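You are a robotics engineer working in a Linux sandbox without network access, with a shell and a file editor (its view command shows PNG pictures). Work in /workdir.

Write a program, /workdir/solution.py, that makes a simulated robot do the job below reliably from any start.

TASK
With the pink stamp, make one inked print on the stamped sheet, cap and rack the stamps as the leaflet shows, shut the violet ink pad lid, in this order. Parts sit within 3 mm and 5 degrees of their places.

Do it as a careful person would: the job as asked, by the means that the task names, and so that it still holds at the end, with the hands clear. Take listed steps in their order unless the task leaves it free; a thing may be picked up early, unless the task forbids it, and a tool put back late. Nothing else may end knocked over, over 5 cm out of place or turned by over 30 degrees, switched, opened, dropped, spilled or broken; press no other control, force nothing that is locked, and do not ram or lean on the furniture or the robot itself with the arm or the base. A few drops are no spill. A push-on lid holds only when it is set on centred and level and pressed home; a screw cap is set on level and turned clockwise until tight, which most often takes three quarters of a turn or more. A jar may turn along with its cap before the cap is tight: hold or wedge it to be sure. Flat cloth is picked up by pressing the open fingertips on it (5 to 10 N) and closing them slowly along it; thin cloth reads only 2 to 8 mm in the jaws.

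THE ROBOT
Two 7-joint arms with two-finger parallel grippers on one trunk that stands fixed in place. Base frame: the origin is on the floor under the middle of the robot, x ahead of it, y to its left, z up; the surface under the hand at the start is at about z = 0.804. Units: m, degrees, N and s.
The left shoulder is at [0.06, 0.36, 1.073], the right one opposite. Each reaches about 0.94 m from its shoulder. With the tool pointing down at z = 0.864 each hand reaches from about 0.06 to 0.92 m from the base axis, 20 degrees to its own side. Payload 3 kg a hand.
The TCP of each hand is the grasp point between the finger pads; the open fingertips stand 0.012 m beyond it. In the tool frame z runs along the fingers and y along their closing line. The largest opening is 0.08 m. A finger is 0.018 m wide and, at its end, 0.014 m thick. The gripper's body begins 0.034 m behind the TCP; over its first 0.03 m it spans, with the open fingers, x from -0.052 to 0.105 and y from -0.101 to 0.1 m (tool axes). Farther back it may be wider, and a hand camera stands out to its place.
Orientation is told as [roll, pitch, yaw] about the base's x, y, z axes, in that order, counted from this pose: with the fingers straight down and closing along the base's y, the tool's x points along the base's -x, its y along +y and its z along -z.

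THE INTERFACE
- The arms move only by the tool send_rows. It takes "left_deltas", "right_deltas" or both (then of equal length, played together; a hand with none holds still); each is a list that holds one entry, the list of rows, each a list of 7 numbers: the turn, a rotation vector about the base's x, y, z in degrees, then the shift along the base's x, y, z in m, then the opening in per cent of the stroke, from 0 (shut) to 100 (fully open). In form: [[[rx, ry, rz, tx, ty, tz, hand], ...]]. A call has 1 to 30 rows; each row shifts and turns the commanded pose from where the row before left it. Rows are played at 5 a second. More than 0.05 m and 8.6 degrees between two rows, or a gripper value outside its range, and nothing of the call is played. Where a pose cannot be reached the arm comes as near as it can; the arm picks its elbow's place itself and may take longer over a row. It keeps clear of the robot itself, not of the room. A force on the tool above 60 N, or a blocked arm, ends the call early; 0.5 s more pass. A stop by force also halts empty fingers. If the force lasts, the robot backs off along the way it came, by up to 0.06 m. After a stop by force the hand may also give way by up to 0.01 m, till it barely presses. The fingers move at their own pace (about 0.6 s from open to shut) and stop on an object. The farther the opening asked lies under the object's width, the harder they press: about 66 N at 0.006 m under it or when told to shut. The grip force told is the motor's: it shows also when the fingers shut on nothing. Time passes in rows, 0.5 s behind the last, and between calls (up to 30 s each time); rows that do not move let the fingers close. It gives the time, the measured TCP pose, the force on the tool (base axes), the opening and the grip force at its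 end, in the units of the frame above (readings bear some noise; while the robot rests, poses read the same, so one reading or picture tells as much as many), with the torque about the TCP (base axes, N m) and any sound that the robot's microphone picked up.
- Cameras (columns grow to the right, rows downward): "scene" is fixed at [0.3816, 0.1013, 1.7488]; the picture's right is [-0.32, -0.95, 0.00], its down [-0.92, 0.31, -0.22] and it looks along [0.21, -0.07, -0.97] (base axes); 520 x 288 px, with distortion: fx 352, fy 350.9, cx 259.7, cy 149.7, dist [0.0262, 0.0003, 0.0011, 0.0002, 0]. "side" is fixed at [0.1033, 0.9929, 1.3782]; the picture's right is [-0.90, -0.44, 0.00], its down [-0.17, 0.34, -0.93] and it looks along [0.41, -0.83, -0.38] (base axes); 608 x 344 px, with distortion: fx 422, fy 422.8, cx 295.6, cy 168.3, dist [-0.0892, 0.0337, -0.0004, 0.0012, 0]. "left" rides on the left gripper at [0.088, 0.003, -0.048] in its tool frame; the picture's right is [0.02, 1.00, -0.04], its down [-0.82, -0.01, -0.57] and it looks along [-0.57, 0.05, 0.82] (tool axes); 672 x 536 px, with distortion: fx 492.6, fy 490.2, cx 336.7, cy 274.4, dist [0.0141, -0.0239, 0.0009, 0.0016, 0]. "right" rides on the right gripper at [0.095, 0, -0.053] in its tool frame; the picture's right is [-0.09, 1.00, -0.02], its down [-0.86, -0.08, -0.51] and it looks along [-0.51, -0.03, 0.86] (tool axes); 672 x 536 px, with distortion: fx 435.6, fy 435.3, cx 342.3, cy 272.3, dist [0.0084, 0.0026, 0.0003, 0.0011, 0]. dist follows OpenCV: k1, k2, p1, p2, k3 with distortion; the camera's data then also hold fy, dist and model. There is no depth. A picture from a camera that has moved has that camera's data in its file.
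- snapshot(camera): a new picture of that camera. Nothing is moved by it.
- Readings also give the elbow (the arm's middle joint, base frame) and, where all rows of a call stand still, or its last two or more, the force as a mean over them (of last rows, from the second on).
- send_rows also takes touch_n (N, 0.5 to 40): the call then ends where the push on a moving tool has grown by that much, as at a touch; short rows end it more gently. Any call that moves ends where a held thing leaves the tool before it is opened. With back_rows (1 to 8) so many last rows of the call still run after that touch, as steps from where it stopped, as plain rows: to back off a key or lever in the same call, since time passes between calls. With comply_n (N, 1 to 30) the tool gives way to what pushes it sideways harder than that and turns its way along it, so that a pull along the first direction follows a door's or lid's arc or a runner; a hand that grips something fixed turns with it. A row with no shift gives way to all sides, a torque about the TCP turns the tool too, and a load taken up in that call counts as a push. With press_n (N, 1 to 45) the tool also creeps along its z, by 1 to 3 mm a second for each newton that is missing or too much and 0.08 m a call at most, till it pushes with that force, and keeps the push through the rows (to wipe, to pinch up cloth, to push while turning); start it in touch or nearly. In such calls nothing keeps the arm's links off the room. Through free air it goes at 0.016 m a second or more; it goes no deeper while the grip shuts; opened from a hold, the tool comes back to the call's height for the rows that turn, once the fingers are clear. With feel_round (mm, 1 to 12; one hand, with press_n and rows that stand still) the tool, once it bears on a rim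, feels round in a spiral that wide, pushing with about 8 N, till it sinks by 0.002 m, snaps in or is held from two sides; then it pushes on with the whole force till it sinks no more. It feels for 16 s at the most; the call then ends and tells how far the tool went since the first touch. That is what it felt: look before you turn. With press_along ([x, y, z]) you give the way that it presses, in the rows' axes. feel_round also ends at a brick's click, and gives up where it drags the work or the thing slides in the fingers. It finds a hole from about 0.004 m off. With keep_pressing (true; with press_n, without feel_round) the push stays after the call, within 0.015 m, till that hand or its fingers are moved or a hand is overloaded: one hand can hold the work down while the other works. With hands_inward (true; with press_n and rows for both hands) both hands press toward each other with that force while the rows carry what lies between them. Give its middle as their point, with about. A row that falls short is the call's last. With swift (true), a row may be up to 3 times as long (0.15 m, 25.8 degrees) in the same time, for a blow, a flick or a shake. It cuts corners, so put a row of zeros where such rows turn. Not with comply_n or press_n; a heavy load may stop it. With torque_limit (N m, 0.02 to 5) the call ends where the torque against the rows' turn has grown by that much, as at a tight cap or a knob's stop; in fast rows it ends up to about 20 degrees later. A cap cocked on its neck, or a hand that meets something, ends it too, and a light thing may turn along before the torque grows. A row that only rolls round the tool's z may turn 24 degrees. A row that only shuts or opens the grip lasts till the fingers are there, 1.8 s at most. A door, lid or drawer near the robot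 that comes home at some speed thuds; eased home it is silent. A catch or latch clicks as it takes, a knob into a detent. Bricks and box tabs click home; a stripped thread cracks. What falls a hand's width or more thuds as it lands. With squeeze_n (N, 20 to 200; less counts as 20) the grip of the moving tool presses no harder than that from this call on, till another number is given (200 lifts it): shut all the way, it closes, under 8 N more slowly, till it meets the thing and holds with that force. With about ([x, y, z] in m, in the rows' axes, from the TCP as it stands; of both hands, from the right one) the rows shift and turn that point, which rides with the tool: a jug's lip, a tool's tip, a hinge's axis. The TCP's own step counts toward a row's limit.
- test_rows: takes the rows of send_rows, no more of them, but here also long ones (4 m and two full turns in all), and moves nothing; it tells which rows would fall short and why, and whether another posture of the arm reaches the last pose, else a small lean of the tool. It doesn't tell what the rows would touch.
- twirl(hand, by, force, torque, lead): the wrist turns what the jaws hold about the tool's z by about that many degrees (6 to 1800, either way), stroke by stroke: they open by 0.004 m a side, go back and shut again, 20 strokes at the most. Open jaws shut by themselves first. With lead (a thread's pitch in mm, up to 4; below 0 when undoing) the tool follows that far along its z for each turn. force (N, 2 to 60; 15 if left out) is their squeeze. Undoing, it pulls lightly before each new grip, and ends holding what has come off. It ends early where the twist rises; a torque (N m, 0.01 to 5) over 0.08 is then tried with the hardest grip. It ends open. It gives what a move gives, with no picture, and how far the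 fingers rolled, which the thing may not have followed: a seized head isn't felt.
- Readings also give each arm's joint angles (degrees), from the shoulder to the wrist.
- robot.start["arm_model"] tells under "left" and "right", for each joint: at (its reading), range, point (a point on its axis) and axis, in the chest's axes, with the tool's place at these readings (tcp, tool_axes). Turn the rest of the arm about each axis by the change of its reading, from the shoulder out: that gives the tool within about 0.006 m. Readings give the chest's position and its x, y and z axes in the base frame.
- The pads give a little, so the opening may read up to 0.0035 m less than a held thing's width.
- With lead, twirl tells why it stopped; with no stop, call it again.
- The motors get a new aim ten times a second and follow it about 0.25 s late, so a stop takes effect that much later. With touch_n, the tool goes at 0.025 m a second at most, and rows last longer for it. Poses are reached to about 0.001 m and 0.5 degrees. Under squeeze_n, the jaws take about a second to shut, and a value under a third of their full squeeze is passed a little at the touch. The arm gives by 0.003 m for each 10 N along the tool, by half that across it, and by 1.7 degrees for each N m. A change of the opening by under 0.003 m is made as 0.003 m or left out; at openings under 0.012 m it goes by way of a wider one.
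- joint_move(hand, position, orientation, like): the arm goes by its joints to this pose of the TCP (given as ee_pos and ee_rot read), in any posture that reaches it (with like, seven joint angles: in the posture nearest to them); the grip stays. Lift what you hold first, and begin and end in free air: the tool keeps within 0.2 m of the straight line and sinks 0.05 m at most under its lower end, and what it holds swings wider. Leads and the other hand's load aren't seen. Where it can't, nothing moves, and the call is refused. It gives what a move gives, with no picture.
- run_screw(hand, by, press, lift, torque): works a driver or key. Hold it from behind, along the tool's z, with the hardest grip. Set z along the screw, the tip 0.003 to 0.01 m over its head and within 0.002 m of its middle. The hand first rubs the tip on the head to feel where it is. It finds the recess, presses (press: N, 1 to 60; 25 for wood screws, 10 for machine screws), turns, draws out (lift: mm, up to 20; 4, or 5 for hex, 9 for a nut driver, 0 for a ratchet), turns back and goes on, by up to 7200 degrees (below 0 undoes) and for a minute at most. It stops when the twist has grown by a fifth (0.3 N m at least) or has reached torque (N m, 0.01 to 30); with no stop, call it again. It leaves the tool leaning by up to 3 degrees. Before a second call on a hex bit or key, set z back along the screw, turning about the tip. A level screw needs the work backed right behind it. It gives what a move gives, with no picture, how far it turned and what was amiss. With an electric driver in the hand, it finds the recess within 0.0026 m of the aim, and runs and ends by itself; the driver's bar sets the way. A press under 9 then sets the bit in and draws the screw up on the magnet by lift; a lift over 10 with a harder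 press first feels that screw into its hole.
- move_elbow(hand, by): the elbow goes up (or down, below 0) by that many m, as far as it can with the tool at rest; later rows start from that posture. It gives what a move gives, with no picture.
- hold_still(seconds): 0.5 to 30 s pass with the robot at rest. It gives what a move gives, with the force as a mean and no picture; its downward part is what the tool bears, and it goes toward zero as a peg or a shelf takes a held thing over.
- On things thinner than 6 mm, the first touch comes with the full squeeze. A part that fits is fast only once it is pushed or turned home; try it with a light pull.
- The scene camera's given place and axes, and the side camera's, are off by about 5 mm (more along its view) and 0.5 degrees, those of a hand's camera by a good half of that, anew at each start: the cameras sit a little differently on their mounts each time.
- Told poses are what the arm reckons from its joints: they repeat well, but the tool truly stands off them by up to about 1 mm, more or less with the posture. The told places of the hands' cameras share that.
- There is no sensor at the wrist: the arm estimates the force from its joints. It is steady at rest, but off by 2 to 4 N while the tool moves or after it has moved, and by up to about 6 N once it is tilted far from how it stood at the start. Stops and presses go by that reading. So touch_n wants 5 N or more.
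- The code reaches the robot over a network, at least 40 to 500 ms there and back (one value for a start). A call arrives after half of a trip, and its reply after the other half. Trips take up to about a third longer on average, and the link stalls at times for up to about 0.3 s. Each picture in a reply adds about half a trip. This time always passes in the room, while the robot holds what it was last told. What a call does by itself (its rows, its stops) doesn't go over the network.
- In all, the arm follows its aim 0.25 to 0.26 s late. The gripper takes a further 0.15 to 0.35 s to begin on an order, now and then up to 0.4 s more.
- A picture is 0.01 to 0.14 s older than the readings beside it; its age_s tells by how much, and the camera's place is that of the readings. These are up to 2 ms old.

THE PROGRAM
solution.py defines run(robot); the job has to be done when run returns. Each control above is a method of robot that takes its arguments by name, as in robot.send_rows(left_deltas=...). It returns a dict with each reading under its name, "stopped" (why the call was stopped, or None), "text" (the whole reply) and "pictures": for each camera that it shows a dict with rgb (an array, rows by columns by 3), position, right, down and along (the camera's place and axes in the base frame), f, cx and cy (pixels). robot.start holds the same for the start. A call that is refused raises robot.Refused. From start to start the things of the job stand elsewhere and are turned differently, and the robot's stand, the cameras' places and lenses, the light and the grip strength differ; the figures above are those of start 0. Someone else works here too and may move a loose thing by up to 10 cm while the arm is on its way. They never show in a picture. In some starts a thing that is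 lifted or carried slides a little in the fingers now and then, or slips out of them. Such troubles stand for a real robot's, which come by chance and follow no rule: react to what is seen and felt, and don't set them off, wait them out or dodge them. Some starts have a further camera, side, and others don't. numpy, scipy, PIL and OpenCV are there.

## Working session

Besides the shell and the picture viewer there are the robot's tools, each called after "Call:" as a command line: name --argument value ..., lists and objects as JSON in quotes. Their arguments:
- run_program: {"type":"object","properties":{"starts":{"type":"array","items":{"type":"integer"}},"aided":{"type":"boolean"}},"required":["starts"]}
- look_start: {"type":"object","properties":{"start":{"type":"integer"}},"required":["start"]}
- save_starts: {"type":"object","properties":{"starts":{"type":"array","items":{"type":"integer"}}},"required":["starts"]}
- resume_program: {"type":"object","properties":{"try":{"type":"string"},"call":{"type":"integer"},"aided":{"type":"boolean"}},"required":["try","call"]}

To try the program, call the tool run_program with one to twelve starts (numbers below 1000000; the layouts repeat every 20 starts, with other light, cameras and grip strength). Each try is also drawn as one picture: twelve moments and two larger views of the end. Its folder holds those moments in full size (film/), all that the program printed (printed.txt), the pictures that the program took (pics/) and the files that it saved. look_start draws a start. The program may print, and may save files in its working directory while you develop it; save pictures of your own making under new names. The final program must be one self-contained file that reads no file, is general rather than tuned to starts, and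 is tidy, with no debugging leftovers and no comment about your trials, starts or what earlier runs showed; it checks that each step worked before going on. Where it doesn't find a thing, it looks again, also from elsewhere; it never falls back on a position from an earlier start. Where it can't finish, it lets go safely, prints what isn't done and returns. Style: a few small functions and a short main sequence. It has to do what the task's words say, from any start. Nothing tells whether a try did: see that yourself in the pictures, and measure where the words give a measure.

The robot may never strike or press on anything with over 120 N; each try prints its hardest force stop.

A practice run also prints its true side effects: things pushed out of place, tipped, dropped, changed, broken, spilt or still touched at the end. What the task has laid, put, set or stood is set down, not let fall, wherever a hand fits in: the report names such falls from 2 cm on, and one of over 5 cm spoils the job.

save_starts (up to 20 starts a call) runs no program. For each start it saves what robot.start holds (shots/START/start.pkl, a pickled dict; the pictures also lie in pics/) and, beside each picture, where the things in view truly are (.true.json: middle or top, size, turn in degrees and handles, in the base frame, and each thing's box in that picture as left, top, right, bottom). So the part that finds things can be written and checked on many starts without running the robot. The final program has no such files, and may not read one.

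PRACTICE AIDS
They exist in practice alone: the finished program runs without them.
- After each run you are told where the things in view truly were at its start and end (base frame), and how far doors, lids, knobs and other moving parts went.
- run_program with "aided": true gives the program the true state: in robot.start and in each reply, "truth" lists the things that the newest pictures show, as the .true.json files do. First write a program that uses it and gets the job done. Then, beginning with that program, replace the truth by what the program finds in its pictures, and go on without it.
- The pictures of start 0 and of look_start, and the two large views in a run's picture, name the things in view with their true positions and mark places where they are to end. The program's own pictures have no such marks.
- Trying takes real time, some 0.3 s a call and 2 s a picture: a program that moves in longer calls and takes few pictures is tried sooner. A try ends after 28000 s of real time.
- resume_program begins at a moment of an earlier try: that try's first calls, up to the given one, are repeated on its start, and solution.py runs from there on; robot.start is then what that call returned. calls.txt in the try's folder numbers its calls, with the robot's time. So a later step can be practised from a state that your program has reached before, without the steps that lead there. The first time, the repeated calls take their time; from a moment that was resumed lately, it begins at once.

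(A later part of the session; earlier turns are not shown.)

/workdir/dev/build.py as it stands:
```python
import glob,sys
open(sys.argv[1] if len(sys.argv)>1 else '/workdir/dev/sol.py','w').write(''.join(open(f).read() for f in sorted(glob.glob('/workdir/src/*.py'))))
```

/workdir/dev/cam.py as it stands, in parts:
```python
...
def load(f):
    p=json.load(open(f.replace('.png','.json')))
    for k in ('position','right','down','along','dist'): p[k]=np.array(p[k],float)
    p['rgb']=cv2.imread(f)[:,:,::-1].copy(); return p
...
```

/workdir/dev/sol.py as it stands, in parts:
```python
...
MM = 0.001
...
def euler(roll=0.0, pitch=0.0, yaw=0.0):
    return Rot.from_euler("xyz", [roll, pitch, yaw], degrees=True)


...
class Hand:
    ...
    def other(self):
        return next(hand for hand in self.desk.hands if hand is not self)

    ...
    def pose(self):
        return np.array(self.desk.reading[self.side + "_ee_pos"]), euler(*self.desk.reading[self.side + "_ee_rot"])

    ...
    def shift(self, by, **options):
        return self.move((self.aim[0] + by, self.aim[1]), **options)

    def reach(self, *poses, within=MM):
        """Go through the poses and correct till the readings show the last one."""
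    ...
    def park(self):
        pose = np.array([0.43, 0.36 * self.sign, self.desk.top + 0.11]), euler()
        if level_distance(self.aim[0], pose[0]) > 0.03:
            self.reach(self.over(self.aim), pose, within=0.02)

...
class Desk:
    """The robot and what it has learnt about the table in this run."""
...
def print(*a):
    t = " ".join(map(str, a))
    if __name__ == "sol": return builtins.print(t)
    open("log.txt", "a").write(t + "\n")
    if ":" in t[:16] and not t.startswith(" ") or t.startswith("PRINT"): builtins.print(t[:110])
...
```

View /workdir/runs/010_start0/fits.jpg

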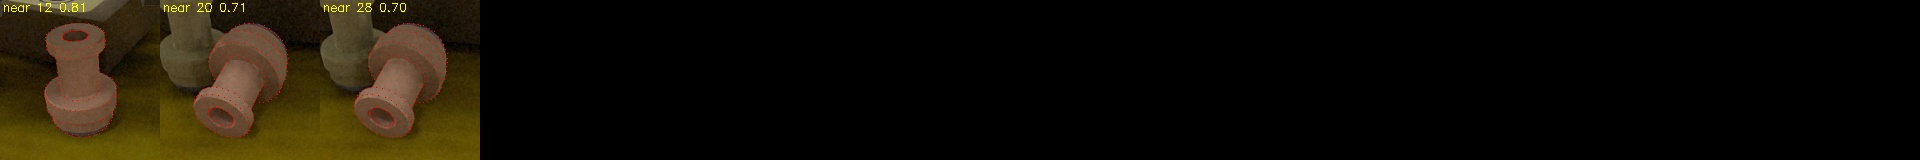

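```bash
cd /workdir && sed -n 40,62p runs/010_start0/calls.txt | cut -c1-250; cat runs/010_start0/printed.txt; echo ------; grep -v "seed\|gape" runs/010_start1/log.txt | cut -c1-200 | head -330
```

```text
40 89.8 s send_rows
41 90.7 s send_rows
42 92.2 s send_rows
43 93.1 s send_rows
44 95.6 s send_rows
45 95.8 s snapshot
46 101.3 s send_rows
47 104.7 s send_rows
48 104.9 s snapshot
49 110.4 s send_rows
50 113.2 s send_rows
51 113.4 s snapshot
52 116.1 s send_rows
53 118.8 s send_rows
54 119.0 s snapshot
55 124.0 s send_rows
56 127.2 s send_rows
57 127.4 s snapshot
58 131.9 s send_rows
59 135.0 s send_rows
60 135.2 s snapshot
61 139.7 s send_rows
62 143.4 s send_rows
make_print: the right hand lost what it held
make_print: the right hand lost what it held
make_print: the right hand lost what it held
make_print: cannot find the pink stamp where it was
make_print: cannot find the pink stamp where it was
make_print: cannot find the pink stamp where it was
make_print: cannot find the pink stamp where it was
not done: make_print
not done: cap_stamp pink
not done: rack_stamp pink
not done: cap_stamp teal
not done: rack_stamp teal
not done: cap_stamp cream
not done: rack_stamp cream
not done: shut_lid
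------
      look 0 right t 4.1
      look 1 right t 7.2
      look 2 right t 10.5
      look 3 right t 13.3
      look 4 right t 16.6
      t 28.3 right [0.47, -0.0492, 0.817] 0.0203 [0.8, 0.4, 0.0] ['stopped in row 12 (right hand): the force on the tool changed by as much as was asked; the']
      look 5 left t 34.0
      look 6 left t 37.1
      look 7 left t 40.4
      look 8 left t 43.2
      look 9 left t 46.5
      t 57.1 left [0.4699, 0.0504, 0.8172] 0.0203 [0.7, -1.0, 0.3] ['stopped in row 13 (left hand): the force on the tool changed by as much as was asked; the ']
tops [[0.8042 0.8047]
 [0.8048 0.8049]]
   stand 6 0.84
   pad 0.64 0.0905102789402008 0.06534834951162338
   lid [(np.int64(119), np.float64(0.1898052034395086)), (np.int64(161), np.float64(0.49806974386516284))]
   blank [   0    0 1238] 71.31319
      look 10 left t 63.0
      look 11 right t 70.8
pick right pink stamp [0.6165 0.0802 0.822 ] [ 0.  0. 19.]
      look 12 right t 75.0
      near 12 [0.6194 0.08   0.8219] s 0.07 
make_print: the pink stamp is no longer under the hand
      look 13 right t 82.2
      look 14 right t 85.1
pick right pink stamp [0.5636 0.1415 0.8222] [ 0.  0. 67.]
      look 15 right t 90.0
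      near 15 [0.5651 0.1414 0.8218] s 0.74 
      look 16 right t 95.4
      load 16 [0.5657 0.1413 0.8824] s 0.57 [  0.3  -0.8 -18.6] [0.4 0.2] o15.9
      look 17 right t 99.5
      load 17 [ 0.6274 -0.0387  0.8824] s 0.58 [  0.5  -0.7 -18.6] [ 0.  -0.2] o15.9
   pad 0.59 0.09151017665863037 0.06459274888038635
   lid [(np.int64(65), np.float64(0.3731677289075537)), (np.int64(160), np.float64(0.4728830647866815))]
      t 104.0 right [0.6258, -0.0406, 0.8499] 0.0159 [0.8, 0.8, 0.2] ['stopped in row 10 (right hand): the force on the tool changed by as much as was asked; the']
   short right [ 0.604 -0.267  0.901] [-0.001   0.0005 -0.0061]
      look 18 right t 111.6
      load 18 [ 0.6054 -0.2681  0.8823] s 0.60 [  0.4  -0.6 -18.8] [0.2 0. ] o15.9
clean 1.0 0.0 [ 0.605  -0.268   0.8048]
      t 116.1 right [0.6057, -0.2678, 0.8401] 0.0159 [0.0, 0.7, 0.9] ['stopped in row 10 (right hand): the force on the tool changed by as much as was asked; the']
   short right [ 0.606 -0.268  0.902] [-0.0012 -0.0004 -0.0067]
      look 19 right t 122.3
PRINT 0.157
      look 20 left t 126.9
pick left pink cap [0.5537 0.1784 0.8106] [  0.   0. -10.]
      look 21 left t 130.9
      near 21 [0.5539 0.1782 0.8099] s 0.99 
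      look 22 left t 136.4
      load 22 [0.5547 0.1781 0.8714] s 0.74 [ 1.2  0.6 -9.6] [-0.7  0.1] o24.6
      look 23 right t 146.8
      load 23 [ 0.4711 -0.0349  0.9658] s 0.53 [  1.5  -0.6 -19.5] [ 0.3 -0.3] o15.9
      look 24 left t 146.8
      load 24 [0.4703 0.0041 0.965 ] s 0.76 [ 1.2  0.5 -9.7] [-0.4 -0. ] o24.6
      load 23 [0.4708 0.0067 0.9651] s 0.62 [ 1.   0.  -7.1] [-0.2  0.7] o24.6
      load 24 [ 0.471  -0.0366  0.9651] s 0.62 [  1.4  -1.2 -17.8] [ 0.5 -1.8] o15.9
   gap [-0.6  20.46 -0.77]
      look 25 right t 148.6
      load 25 [ 0.4708 -0.0321  0.9656] s 0.53 [  1.6  -0.7 -19.5] [ 0.3 -0.4] o15.9
      look 26 left t 148.6
      load 26 [0.4704 0.0042 0.9651] s 0.80 [ 1.   0.4 -9.5] [-0.5 -0. ] o24.6
      load 25 [0.4709 0.0068 0.9651] s 0.52 [ 0.9 -0.1 -6.9] [-0.9  1.6] o24.6
      load 26 [ 0.4706 -0.0336  0.9655] s 0.57 [  1.4  -0.7 -18. ] [ 0.6 -0.9] o15.9
   gap [-0.05 17.62 -0.67]
      t 157.9 right [0.4689, -0.0255, 0.9654] 0.0159 [2.3, -2.4, -3.2] ['stopped in row 19 (right hand): the force on the tool changed by as much as was asked; the']
   pushed [-0.15  8.48 -0.13] [0.9, -1.4, -2.3]
      t 161.5 right [0.4709, -0.0169, 0.9644] 0.0159 [2.9, -18.1, -3.9] ['heard: snap']
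   short right [ 0.471 -0.167  0.964] [-0.0018  0.0082  0.0015]
   short right [ 0.43  -0.005  0.936] [-0.002   0.0081  0.0013]
      look 27 right t 179.9
      look 28 right t 179.9
      load 28 [0.4276 0.0032 0.9173] s 0.63 [  0.1  -0.3 -19.9] [0.1 0.1] o15.9
   short right [0.432 0.    0.849] [-0.0022  0.0085  0.0015]
      t 186.5 right [0.4323, 0.0004, 0.8429] 0.0159 [-0.2, 0.8, 0.6] ['stopped in row 8 (right hand): the force on the tool changed by as much as was asked; the ']
      look 29 left t 195.1
pick left pink capped stamp [4.337e-01 2.000e-04 8.229e-01] [  0.   0. -22.]
      look 30 left t 200.2
      near 30 [4.334e-01 1.000e-04 8.225e-01] s 0.84 
      look 31 left t 205.7
      load 31 [4.329e-01 7.000e-04 8.848e-01] s 0.69 [ -0.6   0.2 -19. ] [-0.3  0.7] o15.7
      look 32 left t 208.8
      load 32 [0.752  0.1405 0.8806] s 0.62 [  2.7  -0.1 -22.3] [4.1 0.1] o15.7
      stand 32 [0.7335 0.0939 0.8275] s 0.85 
      look 33 left t 211.4
      load 33 [0.7496 0.1407 0.8478] s 0.58 [  3.4  -0.1 -23.1] [5.8 0.9] o15.7
      stand 33 [0.7332 0.0937 0.8277] s 0.60 
   over mouth [ 0.19 -0.08  2.95]
      t 216.1 left [0.7446, 0.1409, 0.8579] 0.0157 [-1.4, 0.3, 0.9] ['stopped in row 19 (left hand): the force on the tool changed by as much as was asked; the ']
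   lowered [ 0.19 -0.68 -9.75]
      look 34 left t 218.6
      stand 34 [0.7328 0.0935 0.8274] s 0.69 
      racked [-1.1 -0.1  1.1] 34 [0.7468 0.1405 0.8373] s 0.67 
      look 35 left t 220.8
pick left teal stamp [0.6366 0.1958 0.8218] [ 0.  0. -8.]
      look 36 left t 226.9
      near 36 [0.6369 0.1957 0.8211] s 0.81 
      look 37 left t 232.3
      load 37 [0.6369 0.1957 0.882 ] s 0.56 [  0.1  -0.1 -18.8] [0.2 0.5] o15.4
      look 38 right t 238.4
pick right teal cap [0.5597 0.0904 0.8125] [ 0.  0. 21.]
      look 39 right t 242.2
      near 39 [0.5595 0.0907 0.8115] s 0.98 
      look 40 right t 247.6
      load 40 [0.5608 0.0901 0.8701] s 0.78 [ 0.9 -0.8 -9.2] [-1.   0.7] o24.6
      look 41 left t 259.6
      load 41 [0.4702 0.0359 0.9639] s 0.54 [  0.9   0.1 -18.9] [0.1 0.2] o15.4
      look 42 right t 259.6
      load 42 [ 0.4705 -0.0053  0.9647] s 0.73 [ 0.5 -0.8 -8.8] [-0.8  0.5] o24.6
      load 41 [ 0.4724 -0.0062  0.963 ] s 0.67 [ 2.1  1.1 -8. ] [-0.3 -1.3] o24.6
      load 42 [0.4691 0.036  0.9651] s 0.56 [ -0.2  -1.1 -18.8] [ 0.2 -1. ] o15.4
   gap [  1.47 -21.03  -0.65]
      look 43 left t 261.2
      load 43 [0.4713 0.0324 0.9626] s 0.55 [  0.8   0.3 -19. ] [0.4 0.2] o15.4
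      look 44 right t 261.2
      load 44 [ 0.4706 -0.005   0.9644] s 0.74 [ 0.8 -0.7 -9.2] [-0.7 -0.1] o24.6
      load 43 [ 0.4724 -0.0062  0.9628] s 0.60 [ 2.3  1.1 -8. ] [-0.5 -1.5] o24.6
      load 44 [0.4703 0.0325 0.9639] s 0.52 [ -0.2  -0.9 -18.9] [-0.  -0.2] o15.4
   gap [  0.46 -17.32   0.4 ]
      t 270.3 left [0.4713, 0.026, 0.9634] 0.0154 [-0.7, 0.4, -3.4] ['stopped in row 17 (left hand): the force on the tool changed by as much as was asked; the ']
   pushed [ 0.44 -8.08 -0.2 ] [1.8, -2.9, -3.1]
      t 273.8 left [0.4732, 0.0166, 0.9626] 0.0154 [0.5, 18.5, -3.9] ['heard: snap']
   short left [0.473 0.167 0.963] [-0.0023 -0.0095  0.0012]
   short left [0.744 0.092 0.904] [-0.0029 -0.0091  0.001 ]
      look 45 left t 294.1
      load 45 [0.7468 0.0926 0.8831] s 0.62 [  2.5   0.2 -21.4] [ 3.  -0.3] o15.4
      stand 45 [0.7326 0.094  0.8279] s 0.78 
      look 46 left t 296.6
      load 46 [0.7425 0.0936 0.85  ] s 0.58 [  0.6   0.2 -20. ] [0.3 0.1] o15.4
      stand 46 [0.7323 0.0939 0.8285] s 0.56 
   over mouth [-1.07  0.1   4.33]
      look 47 left t 301.5
      load 47 [0.7437 0.0927 0.8497] s 0.56 [  0.4   0.1 -20.1] [0.1 0.2] o15.4
      stand 47 [0.7322 0.0936 0.8282] s 0.57 
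   over mouth [-0.37 -0.2   4.36]
      look 48 left t 302.9
      load 48 [0.745  0.0931 0.8491] s 0.58 [  1.    0.4 -20.3] [0.6 0.1] o15.4
      stand 48 [0.7327 0.0941 0.8276] s 0.58 
   over mouth [ 0.16 -0.09  4.31]
      t 306.9 left [0.7443, 0.0925, 0.8574] 0.0154 [-1.7, -0.9, 1.7] ['stopped in row 16 (left hand): the force on the tool changed by as much as was asked; the ']
   lowered [ 0.56 -0.29 -7.69]
      look 49 left t 309.6
      stand 49 [0.7327 0.094  0.8283] s 0.68 
      racked [ 0.2 -0.6  0.2] 49 [0.7448 0.0926 0.8373] s 0.68 
      look 50 right t 316.8
pick right cream stamp [0.6287 0.1364 0.8217] [-0. -6. 21.]
      look 51 right t 322.3
      near 51 [0.6283 0.1361 0.8215] s 0.82 
      look 52 right t 327.8
      load 52 [0.6286 0.1354 0.882 ] s 0.58 [ -1.5  -0.5 -18.4] [ 5.9 -0.6] o15.9
      look 53 left t 333.7
pick left cream cap [0.5777 0.246  0.8108] [ 0.  0. -6.]
      look 54 left t 337.5
      near 54 [0.5777 0.2457 0.8102] s 1.00 
      look 55 left t 342.9
      load 55 [0.5783 0.2463 0.8708] s 0.76 [ 0.9  0.  -8.1] [-1.7 -0.2] o25.2
      look 56 right t 356.8
      load 56 [ 0.4719 -0.0354  0.9651] s 0.57 [  0.2  -0.3 -19.2] [ 6.2 -0.6] o15.9
      look 57 left t 356.8
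      load 57 [0.4689 0.0048 0.9647] s 0.79 [ 0.9  0.4 -7.9] [-1.6  0. ] o25.2
      load 56 [0.4693 0.0053 0.9643] s 0.64 [ 1.3  0.1 -7.5] [-0.4  0.9] o25.2
      load 57 [ 0.4715 -0.0362  0.965 ] s 0.61 [ -0.   -0.4 -18.4] [ 5.7 -0.3] o15.9
   gap [-2.65 20.14 -0.69]
      look 58 right t 358.4
      load 58 [ 0.47   -0.0327  0.9648] s 0.57 [  0.6  -0.6 -19.5] [ 7.9 -0.4] o15.9
      look 59 left t 358.4
      load 59 [0.4689 0.0049 0.9648] s 0.81 [ 0.8  0.4 -7.8] [-1.8 -0. ] o25.2
      load 58 [0.4694 0.0054 0.964 ] s 0.59 [ 1.6 -0.  -7.2] [-0.5  1.4] o25.2
      load 59 [ 0.4691 -0.0333  0.9652] s 0.58 [ -0.2  -0.2 -18.7] [5.5 0.1] o15.9
   gap [-0.32 17.49 -0.64]
      t 366.5 right [0.4682, -0.0316, 0.9648] 0.0159 [2.9, -2.5, -2.0] ['stopped in row 12 (right hand): the force on the tool changed by as much as was asked; the']
   pushed [ 1.12  2.91 -0.16] [0.5, -0.3, -0.8]
      look 60 right t 368.5
      load 60 [ 0.4706 -0.0362  0.9652] s 0.58 [  0.8  -0.2 -19.4] [ 8.  -0.8] o15.9
      look 61 left t 368.5
      load 61 [0.4699 0.0082 0.9645] s 0.84 [ 0.4  0.3 -7.7] [-1.9 -0. ] o25.2
      load 60 [0.4704 0.0083 0.9635] s 0.64 [ 1.4 -0.1 -7.6] [-0.4  0.6] o25.2
      load 61 [ 0.4697 -0.0375  0.9649] s 0.61 [  0.   -0.5 -18. ] [ 6.  -1.3] o15.9
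   gap [ 0.34 24.42 -1.74]
      look 62 right t 371.3
      load 62 [ 0.4713 -0.0305  0.9633] s 0.57 [  0.9  -0.5 -19.4] [ 7.7 -0.7] o15.9
      look 63 left t 371.3
      load 63 [0.4699 0.0082 0.9645] s 0.79 [ 0.5  0.3 -7.7] [-1.8  0. ] o25.2
      load 62 [0.4713 0.0097 0.9636] s 0.63 [ 1.4 -1.  -6.2] [-1.7  0.5] o25.2
      load 63 [ 0.4705 -0.0312  0.9638] s 0.59 [  0.2   0.  -18.7] [ 6.  -0.5] o15.9
   gap [-0.52 19.06  0.18]
      t 378.8 right [0.4686, -0.0289, 0.9645] 0.0159 [1.8, -2.5, -3.0] ['stopped in row 9 (right hand): the force on the tool changed by as much as was asked; the ']
   pushed [0.72 1.74 0.32] [1.3, -1.2, -3.5]
      look 64 right t 380.8
      load 64 [ 0.4699 -0.0333  0.964 ] s 0.58 [  0.5  -0.6 -19.6] [ 7.9 -0.9] o15.9
      look 65 left t 380.8
      load 65 [0.4702 0.0105 0.9638] s 0.83 [ 0.7  0.3 -7.8] [-1.7 -0. ] o25.2
      load 64 [0.4705 0.011  0.9628] s 0.66 [ 1.7  0.  -7.2] [0.  0.6] o25.2
      load 65 [ 0.4695 -0.0345  0.9638] s 0.60 [  0.1  -0.8 -18.3] [ 6.3 -1.5] o15.9
   gap [ 1.03 23.94 -1.22]
      look 66 right t 382.4
      load 66 [ 0.4702 -0.0276  0.963 ] s 0.58 [  0.2  -0.5 -19.3] [ 8.  -0.6] o15.9
      look 67 left t 382.4
      load 67 [0.4702 0.0104 0.9637] s 0.80 [ 0.8  0.3 -7.8] [-1.6  0. ] o25.2
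      load 66 [0.471  0.0117 0.9629] s 0.57 [ 1.6 -0.6 -6.6] [-1.  1.] o25.2
      load 67 [ 0.4697 -0.0283  0.9635] s 0.57 [ -0.3   0.  -18.5] [ 5.5 -0.3] o15.9
   gap [ 0.6  18.36 -0.11]
      t 390.0 right [0.4693, -0.0273, 0.9631] 0.0159 [1.9, -3.3, -1.9] ['stopped in row 10 (right hand): the force on the tool changed by as much as was asked; the']
   pushed [ 0.5   1.14 -0.49] [-0.6, -2.4, -2.7]
      look 68 right t 392.0
      load 68 [ 0.4711 -0.0316  0.9624] s 0.57 [  0.6  -0.4 -19.5] [ 8.3 -0.3] o15.9
      look 69 left t 392.0
      load 69 [0.4705 0.013  0.9637] s 0.84 [ 0.4  0.3 -7.5] [-1.9  0. ] o25.2
      load 68 [0.4715 0.0144 0.9628] s 0.65 [ 1.2 -0.8 -6.1] [-1.4  0. ] o25.2
      load 69 [ 0.4707 -0.0328  0.9622] s 0.62 [  0.3  -0.6 -18.4] [ 6.  -1.4] o15.9
   gap [-0.03 25.2   0.51]
      t 399.9 right [0.4689, -0.0239, 0.9635] 0.0159 [3.6, -2.7, -3.3] ['stopped in row 11 (right hand): the force on the tool changed by as much as was asked; the']
   pushed [ 0.23  1.9  -0.01] [0.0, -1.2, -3.4]
      look 70 right t 401.8
      load 70 [ 0.4699 -0.028   0.9631] s 0.58 [  0.1  -0.5 -19.6] [ 7.8 -0.7] o15.9
      look 71 left t 401.8
      load 71 [0.4712 0.0155 0.9628] s 0.83 [ 0.9  0.2 -8. ] [-1.5 -0. ] o25.2
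      load 70 [0.4717 0.0172 0.9622] s 0.64 [ 1.4 -0.3 -6.3] [-0.6  0.2] o25.2
      load 71 [ 0.4697 -0.0297  0.9626] s 0.63 [  0.1  -1.  -17.9] [ 6.7 -1.9] o15.9
   gap [ 1.83 24.51 -0.83]
      look 72 right t 404.7
      load 72 [ 0.4716 -0.0223  0.9616] s 0.57 [ -0.1  -0.6 -18.9] [ 6.4 -0.9] o15.9
      look 73 left t 404.7
      load 73 [0.4712 0.0157 0.963 ] s 0.79 [ 0.7  0.2 -7.8] [-1.6  0. ] o25.2
      load 72 [0.4722 0.0174 0.9622] s 0.59 [ 1.4 -0.8 -6.1] [-1.2  1.1] o25.2
      load 73 [ 0.4719 -0.0224  0.9623] s 0.57 [  0.2  -0.  -18.8] [ 5.6 -0.7] o15.9
   gap [-0.6  18.2   0.45]
      t 412.7 right [0.4709, -0.0204, 0.9628] 0.0159 [2.6, -1.6, -3.0] ['stopped in row 12 (right hand): the force on the tool changed by as much as was asked; the']
   pushed [ 1.6   2.5  -0.15] [-0.8, -0.5, -1.4]
cap_stamp: the cap does not click on
      look 74 right t 441.7
      load 74 [ 0.4712 -0.0357  0.9651] s 0.58 [  0.7  -0.4 -19.4] [ 8.3 -0.8] o15.9
      look 75 left t 441.7
      load 75 [0.4695 0.0035 0.9648] s 0.81 [ 0.5  0.5 -8.4] [-1.7  0.1] o25.2
      load 74 [0.4701 0.0045 0.9639] s 0.61 [ 1.4 -0.1 -7.4] [-0.1  0.7] o25.2
      load 75 [ 0.4704 -0.037   0.9653] s 0.61 [  0.1  -0.3 -18. ] [ 5.8 -0.2] o15.9
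   gap [-1.12 19.62 -1.06]
      look 76 right t 443.3
      load 76 [ 0.4699 -0.0347  0.964 ] s 0.57 [  0.2  -0.5 -19.5] [ 8.  -0.6] o15.9
      look 77 left t 443.3
      load 77 [0.4696 0.0036 0.9647] s 0.80 [ 0.6  0.5 -8.4] [-1.7  0.2] o25.2
      load 76 [0.4707 0.0053 0.9641] s 0.63 [ 1.2 -0.6 -6.7] [-1.1  0.6] o25.2
      load 77 [ 0.4694 -0.0356  0.9644] s 0.58 [ -0.2  -0.1 -18.6] [ 5.5 -0.4] o15.9
   gap [-0.13 18.88  0.13]
      t 451.1 right [0.4681, -0.0324, 0.9653] 0.0159 [2.3, -2.6, -2.6] ['stopped in row 11 (right hand): the force on the tool changed by as much as was asked; the']
   pushed [0.73 2.82 0.27] [-1.1, -0.2, -2.7]
      look 78 right t 453.1
      load 78 [ 0.4696 -0.0375  0.9645] s 0.58 [  0.2  -0.6 -19.1] [ 6.  -0.7] o15.9
      look 79 left t 453.1
      load 79 [0.471  0.0069 0.964 ] s 0.82 [ 0.8 -0.1 -8. ] [-1.6  0.1] o25.2
      load 78 [0.472  0.0084 0.9634] s 0.64 [ 1.3 -1.2 -6.5] [-0.5  0.3] o25.2
      load 79 [ 0.4696 -0.0385  0.9643] s 0.61 [  0.3  -0.8 -18.2] [ 6.3 -1.4] o15.9
   gap [ 1.34 24.97 -0.98]
      look 80 right t 454.7
      load 80 [ 0.4702 -0.0304  0.9638] s 0.59 [  0.4  -0.3 -19.2] [ 7.9 -0.5] o15.9
      look 81 left t 454.7
      load 81 [0.4709 0.0066 0.9638] s 0.81 [ 1.  -0.1 -8.3] [-1.2 -0.3] o25.2
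      load 80 [0.4717 0.0083 0.9638] s 0.59 [ 1.  -0.8 -6.6] [-1.1  1.2] o25.2
      load 81 [ 0.4699 -0.0309  0.9638] s 0.57 [  0.2  -0.3 -18.7] [ 5.7 -0.8] o15.9
   gap [ 0.81 17.43  0.04]
      look 82 right t 457.7
      load 82 [ 0.4714 -0.0302  0.9635] s 0.58 [  0.4  -0.5 -19.7] [ 8.2 -0.6] o15.9
      look 83 left t 457.7
      load 83 [0.471  0.0069 0.964 ] s 0.80 [ 0.8 -0.2 -8. ] [-1.7  0.2] o25.2
      load 82 [0.4716 0.0084 0.9636] s 0.62 [ 1.2 -0.8 -6.5] [-1.   1.2] o25.2
      load 83 [ 0.471  -0.0311  0.9638] s 0.57 [  0.2  -0.2 -18.7] [ 5.7 -0.2] o15.9
   gap [-0.37 17.6   0.2 ]
      t 466.9 right [0.4689, -0.0241, 0.9641] 0.0159 [2.0, -3.1, -3.5] ['stopped in row 18 (right hand): the force on the tool changed by as much as was asked; the']
   pushed [ 0.67  8.   -0.5 ] [-1.4, -0.4, -3.3]
      t 470.4 right [0.4712, -0.0154, 0.9627] 0.0159 [1.2, -17.8, -1.3] ['heard: snap']
   short left [0.47  0.198 0.964] [ 0.0016  0.0034 -0.001 ]
   short right [ 0.471 -0.165  0.963] [-0.001   0.0084  0.0021]
   short left [0.43  0.36  0.915] [ 0.0012  0.0038 -0.0016]
   short right [0.738 0.045 0.905] [-0.001   0.008   0.0017]
      look 84 right t 492.9
      load 84 [0.7416 0.0453 0.8842] s 0.58 [  0.2  -0.7 -20.9] [ 8.2 -0.1] o15.9
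      stand 84 [0.7316 0.0942 0.8279] s 0.65 
      look 85 right t 497.9
      load 85 [0.7393 0.045  0.8505] s 0.59 [ -1.4  -0.5 -19.7] [ 5.8 -0.5] o15.9
      stand 85 [0.7314 0.0943 0.8287] s 0.52 
   over mouth [-0.26 -0.35  4.63]
      look 86 right t 502.8
      load 86 [0.7401 0.0462 0.8492] s 0.59 [ -1.1  -0.4 -19.7] [ 5.8 -0.5] o15.9
      stand 86 [0.7314 0.0945 0.829 ] s 0.50 
   over mouth [-0.3   0.54  3.11]
      look 87 right t 507.8
      load 87 [0.741  0.0457 0.8501] s 0.60 [ -1.4  -0.6 -19.6] [ 5.5 -0.4] o15.9
      stand 87 [0.7316 0.0942 0.8285] s 0.51 
   over mouth [0.82 0.2  4.38]
      look 88 right t 510.4
      load 88 [0.7399 0.0457 0.8492] s 0.60 [ -1.5  -0.6 -20.1] [ 5.7 -0.5] o15.9
      stand 88 [0.7312 0.0945 0.8287] s 0.51 
   over mouth [-0.34  0.08  3.34]
      t 514.9 right [0.7394, 0.0459, 0.8575] 0.0159 [-0.5, 0.0, -0.1] ['stopped in row 18 (right hand): the force on the tool changed by as much as was asked; the']
   lowered [-0.24 -0.22 -8.56]
      look 89 right t 517.6
      stand 89 [0.7312 0.0941 0.8292] s 0.57 
      racked [-0.9 -0.6  0.4] 89 [0.7391 0.0449 0.8384] s 0.68 
      look 90 right t 520.9
      look 91 right t 524.0
   pad 0.65 0.08937674760818481 0.06404010951519012
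   lid [(np.int64(104), np.float64(0.30016418511598913)), (np.int64(160), np.float64(0.5756496742293891))]
      lid 160 90 [ 0.6533 -0.0542  0.8138] s 0.78 
      lid 91 [ 0.6533 -0.0542  0.8138] s 0.78 
lid 161.2 [ 0.6533 -0.0542  0.8138]
      look 92 right t 538.8
      look 93 right t 541.8
   pad 0.64 0.08916708827018738 0.06424666941165924
   lid [(np.int64(113), np.float64(0.27706341463494927)), (np.int64(128), np.float64(0.499670465634652))]
      lid 128 92 [ 0.6531 -0.0558  0.8138] s 0.81 
      lid 93 [ 0.6531 -0.0558  0.8138] s 0.81 
lid 132.7 [ 0.6531 -0.0558  0.8138]
      look 94 right t 556.2
      look 95 right t 559.3
   pad 0.62 0.0890519842505455 0.0635281428694725
   lid [(np.int64(103), np.float64(0.27500987193705206)), (np.int64(97), np.float64(0.5281071724128148))]
      lid 97 94 [ 0.6509 -0.0564  0.8133] s 0.76 
      lid 95 [ 0.6509 -0.0564  0.8133] s 0.76 
lid 97.1 [ 0.6509 -0.0564  0.8133]
      look 96 right t 574.3
      look 97 right t 577.4
   pad 0.61 0.08910158276557922 0.06327240914106369
   lid [(np.int64(103), np.float64(0.3031372959470542)), (np.int64(88), np.float64(0.5809977979979396))]
      lid 88 96 [ 0.6496 -0.0584  0.8132] s 0.79 
      lid 97 [ 0.6496 -0.0584  0.8132] s 0.79 
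lid 88.1 [ 0.6496 -0.0584  0.8132]
      t 588.0 right [0.6204, -0.0424, 0.8297] 0.0 [-0.4, 0.2, 2.4] ['heard: click', 'stopped in row 12 (right hand): the force on the tool changed by as much as was asked; the']
   lid touch 0.0126
```

View /workdir/runs/010_start1/fits.jpg

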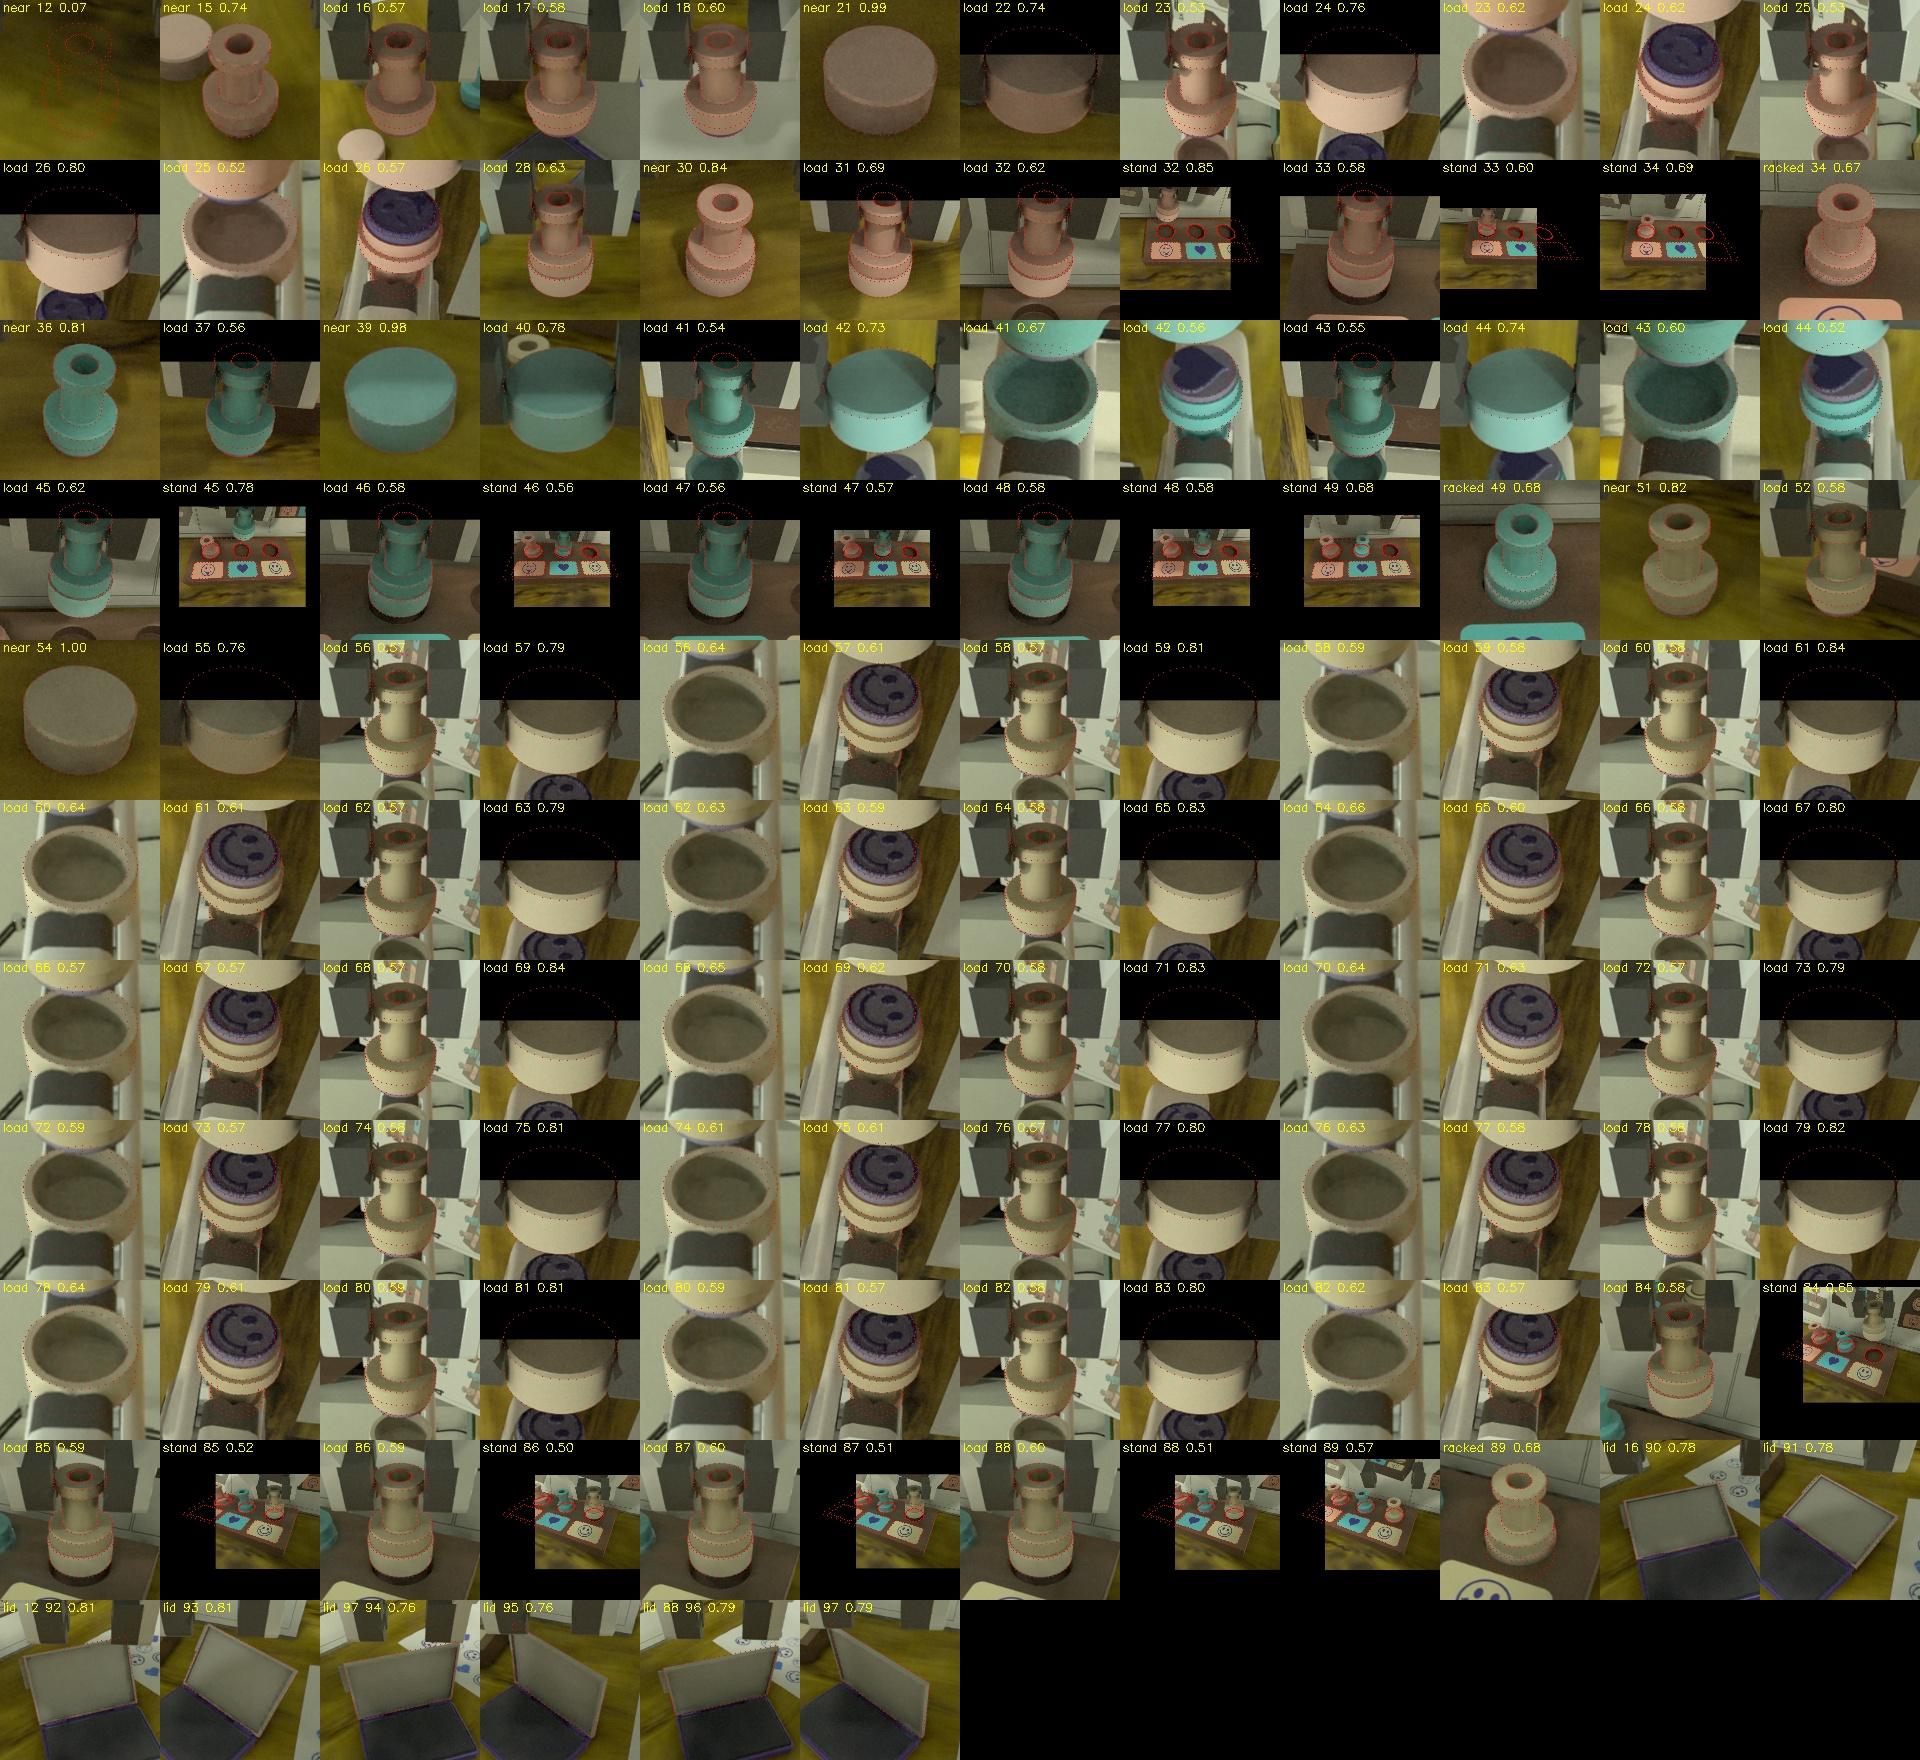

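```bash
cd /workdir
cat > dev/x_probe.py <<'E'


def run(robot):
    desk = Desk(robot)
    desk.top = 0.8046
    hand = desk.hands[0]
    hand.opening_asked = 0.02
    hand.other.park()
    P = np.array([0.43, 0.0, desk.top])
    for lean in (0, -20, -25, -30, -35, 45, 55, 65, 75):
        rot = euler(lean) * euler(yaw=-90)
        try:
            hand.reach((P + 0.09 * Z, hand.aim[1]), (P + 0.09 * Z, rot), (P + 0.065 * Z, rot), within=0.003)
            r = hand.shift(-0.06 * Z, step=2.5 * MM, touch_n=6)
            builtins.print(lean, ((hand.pose[0] - P) * 1e3).round(1), r["stopped"] and r["stopped"][:30], r["right_joint angles"])
        except Trouble as t:
            builtins.print(lean, t)
    hand.reach((P + 0.16 * Z, hand.aim[1]))
    hand.reach((P + 0.16 * Z, euler()))
    rot = euler(90)
    M = np.array([0.47, -0.09, desk.top + 0.16])
    for k in range(2):
        hand.reach((M + k * np.array([0.003, 0, 0.003]), rot))
        hand.reach((M, rot), within=0.3 * MM)
        out = [(hand.pose[0] - M) * 1e3]
        for i in range(6):
            hand.shift(3 * MM * Y, step=1.6 * MM, rest=1)
            out.append((hand.pose[0] - M) * 1e3)
        builtins.print(np.array(out).T.round(1))
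    for d in (X, Z):
        out = []
        for s in [.3] * 6 + [-.3] * 8:
            hand.shift(s * MM * d, rest=1)
            out.append((hand.pose[0] - M) @ d * 1e3)
        builtins.print(np.round(out, 1))
E
python dev/build.py && cat dev/sol.py dev/x_probe.py > solution.py
python - <<'E'
import json,glob,numpy as np
for s in range(20):
    seen={}
    for f in glob.glob(f'/workdir/shots/{s}/**/*.true.json',recursive=True):
        d=json.load(open(f))
        for t in (d if isinstance(d,list) else d.get('things',d)):
            seen[t['name']]=t
    if s==0: print(list(seen.values())[0])
    print(s,' | '.join(f"{n[:9]} {(t.get('middle') or t.get('top'))[0]:.2f},{(t.get('middle') or t.get('top'))[1]:.2f}" for n,t in seen.items() if (t.get('middle') or t.get('top')) and (t.get('middle') or t.get('top'))[0]<0.56))
E
```

```text
{'name': 'pink stamp', 'centre': [0.615, 0.032, 0.82], 'size': [0.024, 0.024, 0.032], 'yaw': -66.0, 'tilt': 180, 'foot_top_z': [0.804, 0.836]}
0 
1 
2 
3 
4 
5 
6 
7 
8 
9 
10 
11 
12 
13 
14 
15 
16 
17 
18 
19 
```

Call:
run_program --starts '[0]'

```text
start 0: the program ran to its end; ended at 140 s after 72 calls; force stops 0; side effects: none; picture: runs/011_start0/film.png
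truly, at the start (base frame, m): pink stamp middle [0.615, 0.032, 0.82], turned -66.0 degrees; stamped sheet middle [0.626, -0.27, 0.805], its own corners [[0.533, -0.16, 0.807], [0.519, -0.372, 0.805], [0.724, -0.383, 0.808], [0.732, -0.168, 0.805]], 100% lying open; wooden stamp stand middle [0.699, 0.096, 0.816], turned -105.0 degrees; teal stamp middle [0.644, 0.137, 0.82], turned 71.0 degrees; cream stamp middle [0.629, 0.085, 0.82], turned 82.0 degrees; pink stamp cap middle [0.558, 0.133, 0.81], turned -86.0 degrees; teal stamp cap middle [0.554, 0.045, 0.81], turned -99.0 degrees; cream stamp cap middle [0.594, 0.2, 0.81], turned -103.0 degrees; violet ink pad lid middle [0.639, -0.13, 0.814], turned to 173.4 degrees (shut 0.0, open 178.0); violet ink pad middle [0.588, -0.098, 0.809], turned -123.0 degrees; blank white sheet middle [0.625, 0.403, 0.805], its own corners [[0.548, 0.506, 0.807], [0.554, 0.297, 0.808], [0.702, 0.301, 0.805], [0.696, 0.511, 0.805]], 100% lying open; stamp stand leaflet middle [0.871, 0.048, 0.931], turned -88.0 degrees; red ink pad lid middle [0.763, 0.39, 0.816], turned to -0.0 degrees (shut 0.0, open 178.0); red ink pad middle [0.763, 0.389, 0.809], turned -86.0 degrees
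truly, at the end (base frame, m): pink stamp middle [0.615, 0.032, 0.82], turned -66.0 degrees; stamped sheet middle [0.626, -0.27, 0.805], its own corners [[0.533, -0.16, 0.807], [0.519, -0.372, 0.805], [0.724, -0.383, 0.808], [0.732, -0.168, 0.805]], 100% lying open; wooden stamp stand middle [0.699, 0.096, 0.816], turned -105.0 degrees; teal stamp middle [0.644, 0.137, 0.82], turned 71.0 degrees; cream stamp middle [0.629, 0.085, 0.82], turned 82.0 degrees; pink stamp cap middle [0.558, 0.133, 0.81], turned -86.0 degrees; teal stamp cap middle [0.554, 0.045, 0.81], turned -99.0 degrees; cream stamp cap middle [0.594, 0.2, 0.81], turned -103.0 degrees; violet ink pad lid middle [0.639, -0.13, 0.814], turned to 173.4 degrees (shut 0.0, open 178.0); violet ink pad middle [0.588, -0.098, 0.809], turned -123.0 degrees; blank white sheet middle [0.625, 0.403, 0.805], its own corners [[0.548, 0.506, 0.807], [0.554, 0.297, 0.808], [0.702, 0.301, 0.805], [0.696, 0.511, 0.805]], 100% lying open; yellow slip middle [0.605, 0.634, 0.805], its own corners [[0.56, 0.712, 0.807], [0.546, 0.565, 0.805], [0.651, 0.556, 0.808], [0.664, 0.703, 0.805]], 100% lying open; red ink pad lid middle [0.763, 0.39, 0.816], turned to -0.0 degrees (shut 0.0, open 178.0); red ink pad middle [0.763, 0.389, 0.809], turned -86.0 degrees; stamp stand leaflet middle [0.871, 0.048, 0.931], turned -88.0 degrees
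truly, parts that move: violet ink pad lid turns from 0 (shut) to 178 (open) degrees: 173.4 at the start, 173.4 to 173.4 on the way, 173.4 at the end; red ink pad lid turns from 0 (shut) to 178 (open) degrees: -0 at the start, -0 to -0 on the way, -0 at the end
0 [-0.4 -0.1 12.1] stopped in row 24 (right hand) [87.8, 28.8, -40.1, 131.7, 37.5, 30.9, 107.8]
-20 [ 0.2 -0.2 14. ] stopped in row 22 (right hand) [111.0, 55.5, -64.7, 119.8, 43.6, 58.9, 110.0]
-25 [-0.4  0.4 14.4] stopped in row 23 (right hand) [112.2, 60.2, -66.5, 116.9, 42.5, 63.9, 111.3]
-30 [ 0.3 -0.6 14.6] stopped in row 23 (right hand) [112.5, 65.1, -68.0, 113.3, 41.3, 69.6, 112.0]
-35 [-0.1  0.1 14.8] stopped in row 23 (right hand) [112.9, 69.7, -69.4, 110.0, 40.4, 74.7, 112.6]
45 [-0.4 -0.1 14.6] stopped in row 23 (right hand) [98.2, 38.8, -59.4, 138.3, 114.8, 61.6, 42.7]
55 [ 0.4 -0.1 16. ] stopped in row 22 (right hand) [92.6, 38.3, -56.6, 139.7, 120.6, 70.3, 35.6]
65 [ 0.4  0.7 27.9] stopped in row 17 (right hand) [87.2, 37.9, -54.4, 141.1, 124.1, 80.8, 30.6]
75 [-0.5  0.1 38.6] stopped in row 12 (right hand) [80.1, 38.0, -50.2, 141.8, 126.3, 91.4, 25.8]
[[-0.2 -0.5 -0.4 -0.5 -0.5 -0.5 -0.6]
 [ 0.2  2.9  5.9  9.1 11.9 15.3 18.4]
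 [ 0.  -0.1 -0.2 -0.3 -0.1 -0.1 -0.1]]
[[ 0.5  0.3  0.2 -0.1  0.1  0.   0.3]
 [ 0.2  3.1  6.2  9.4 12.5 14.9 18.1]
 [ 0.  -0.2 -0.4 -0.2 -0.1 -0.3 -0.2]]
[ 0.3  0.2  1.1  1.1  1.4  2.5  2.5  1.4  1.4  1.4  0.7  0.7 -0.3 -0.3]
[-0.4 -0.4  0.7  0.6  0.6  1.6  1.6  0.4  0.4  0.4 -0.4 -0.4 -0.4 -1.2]
```

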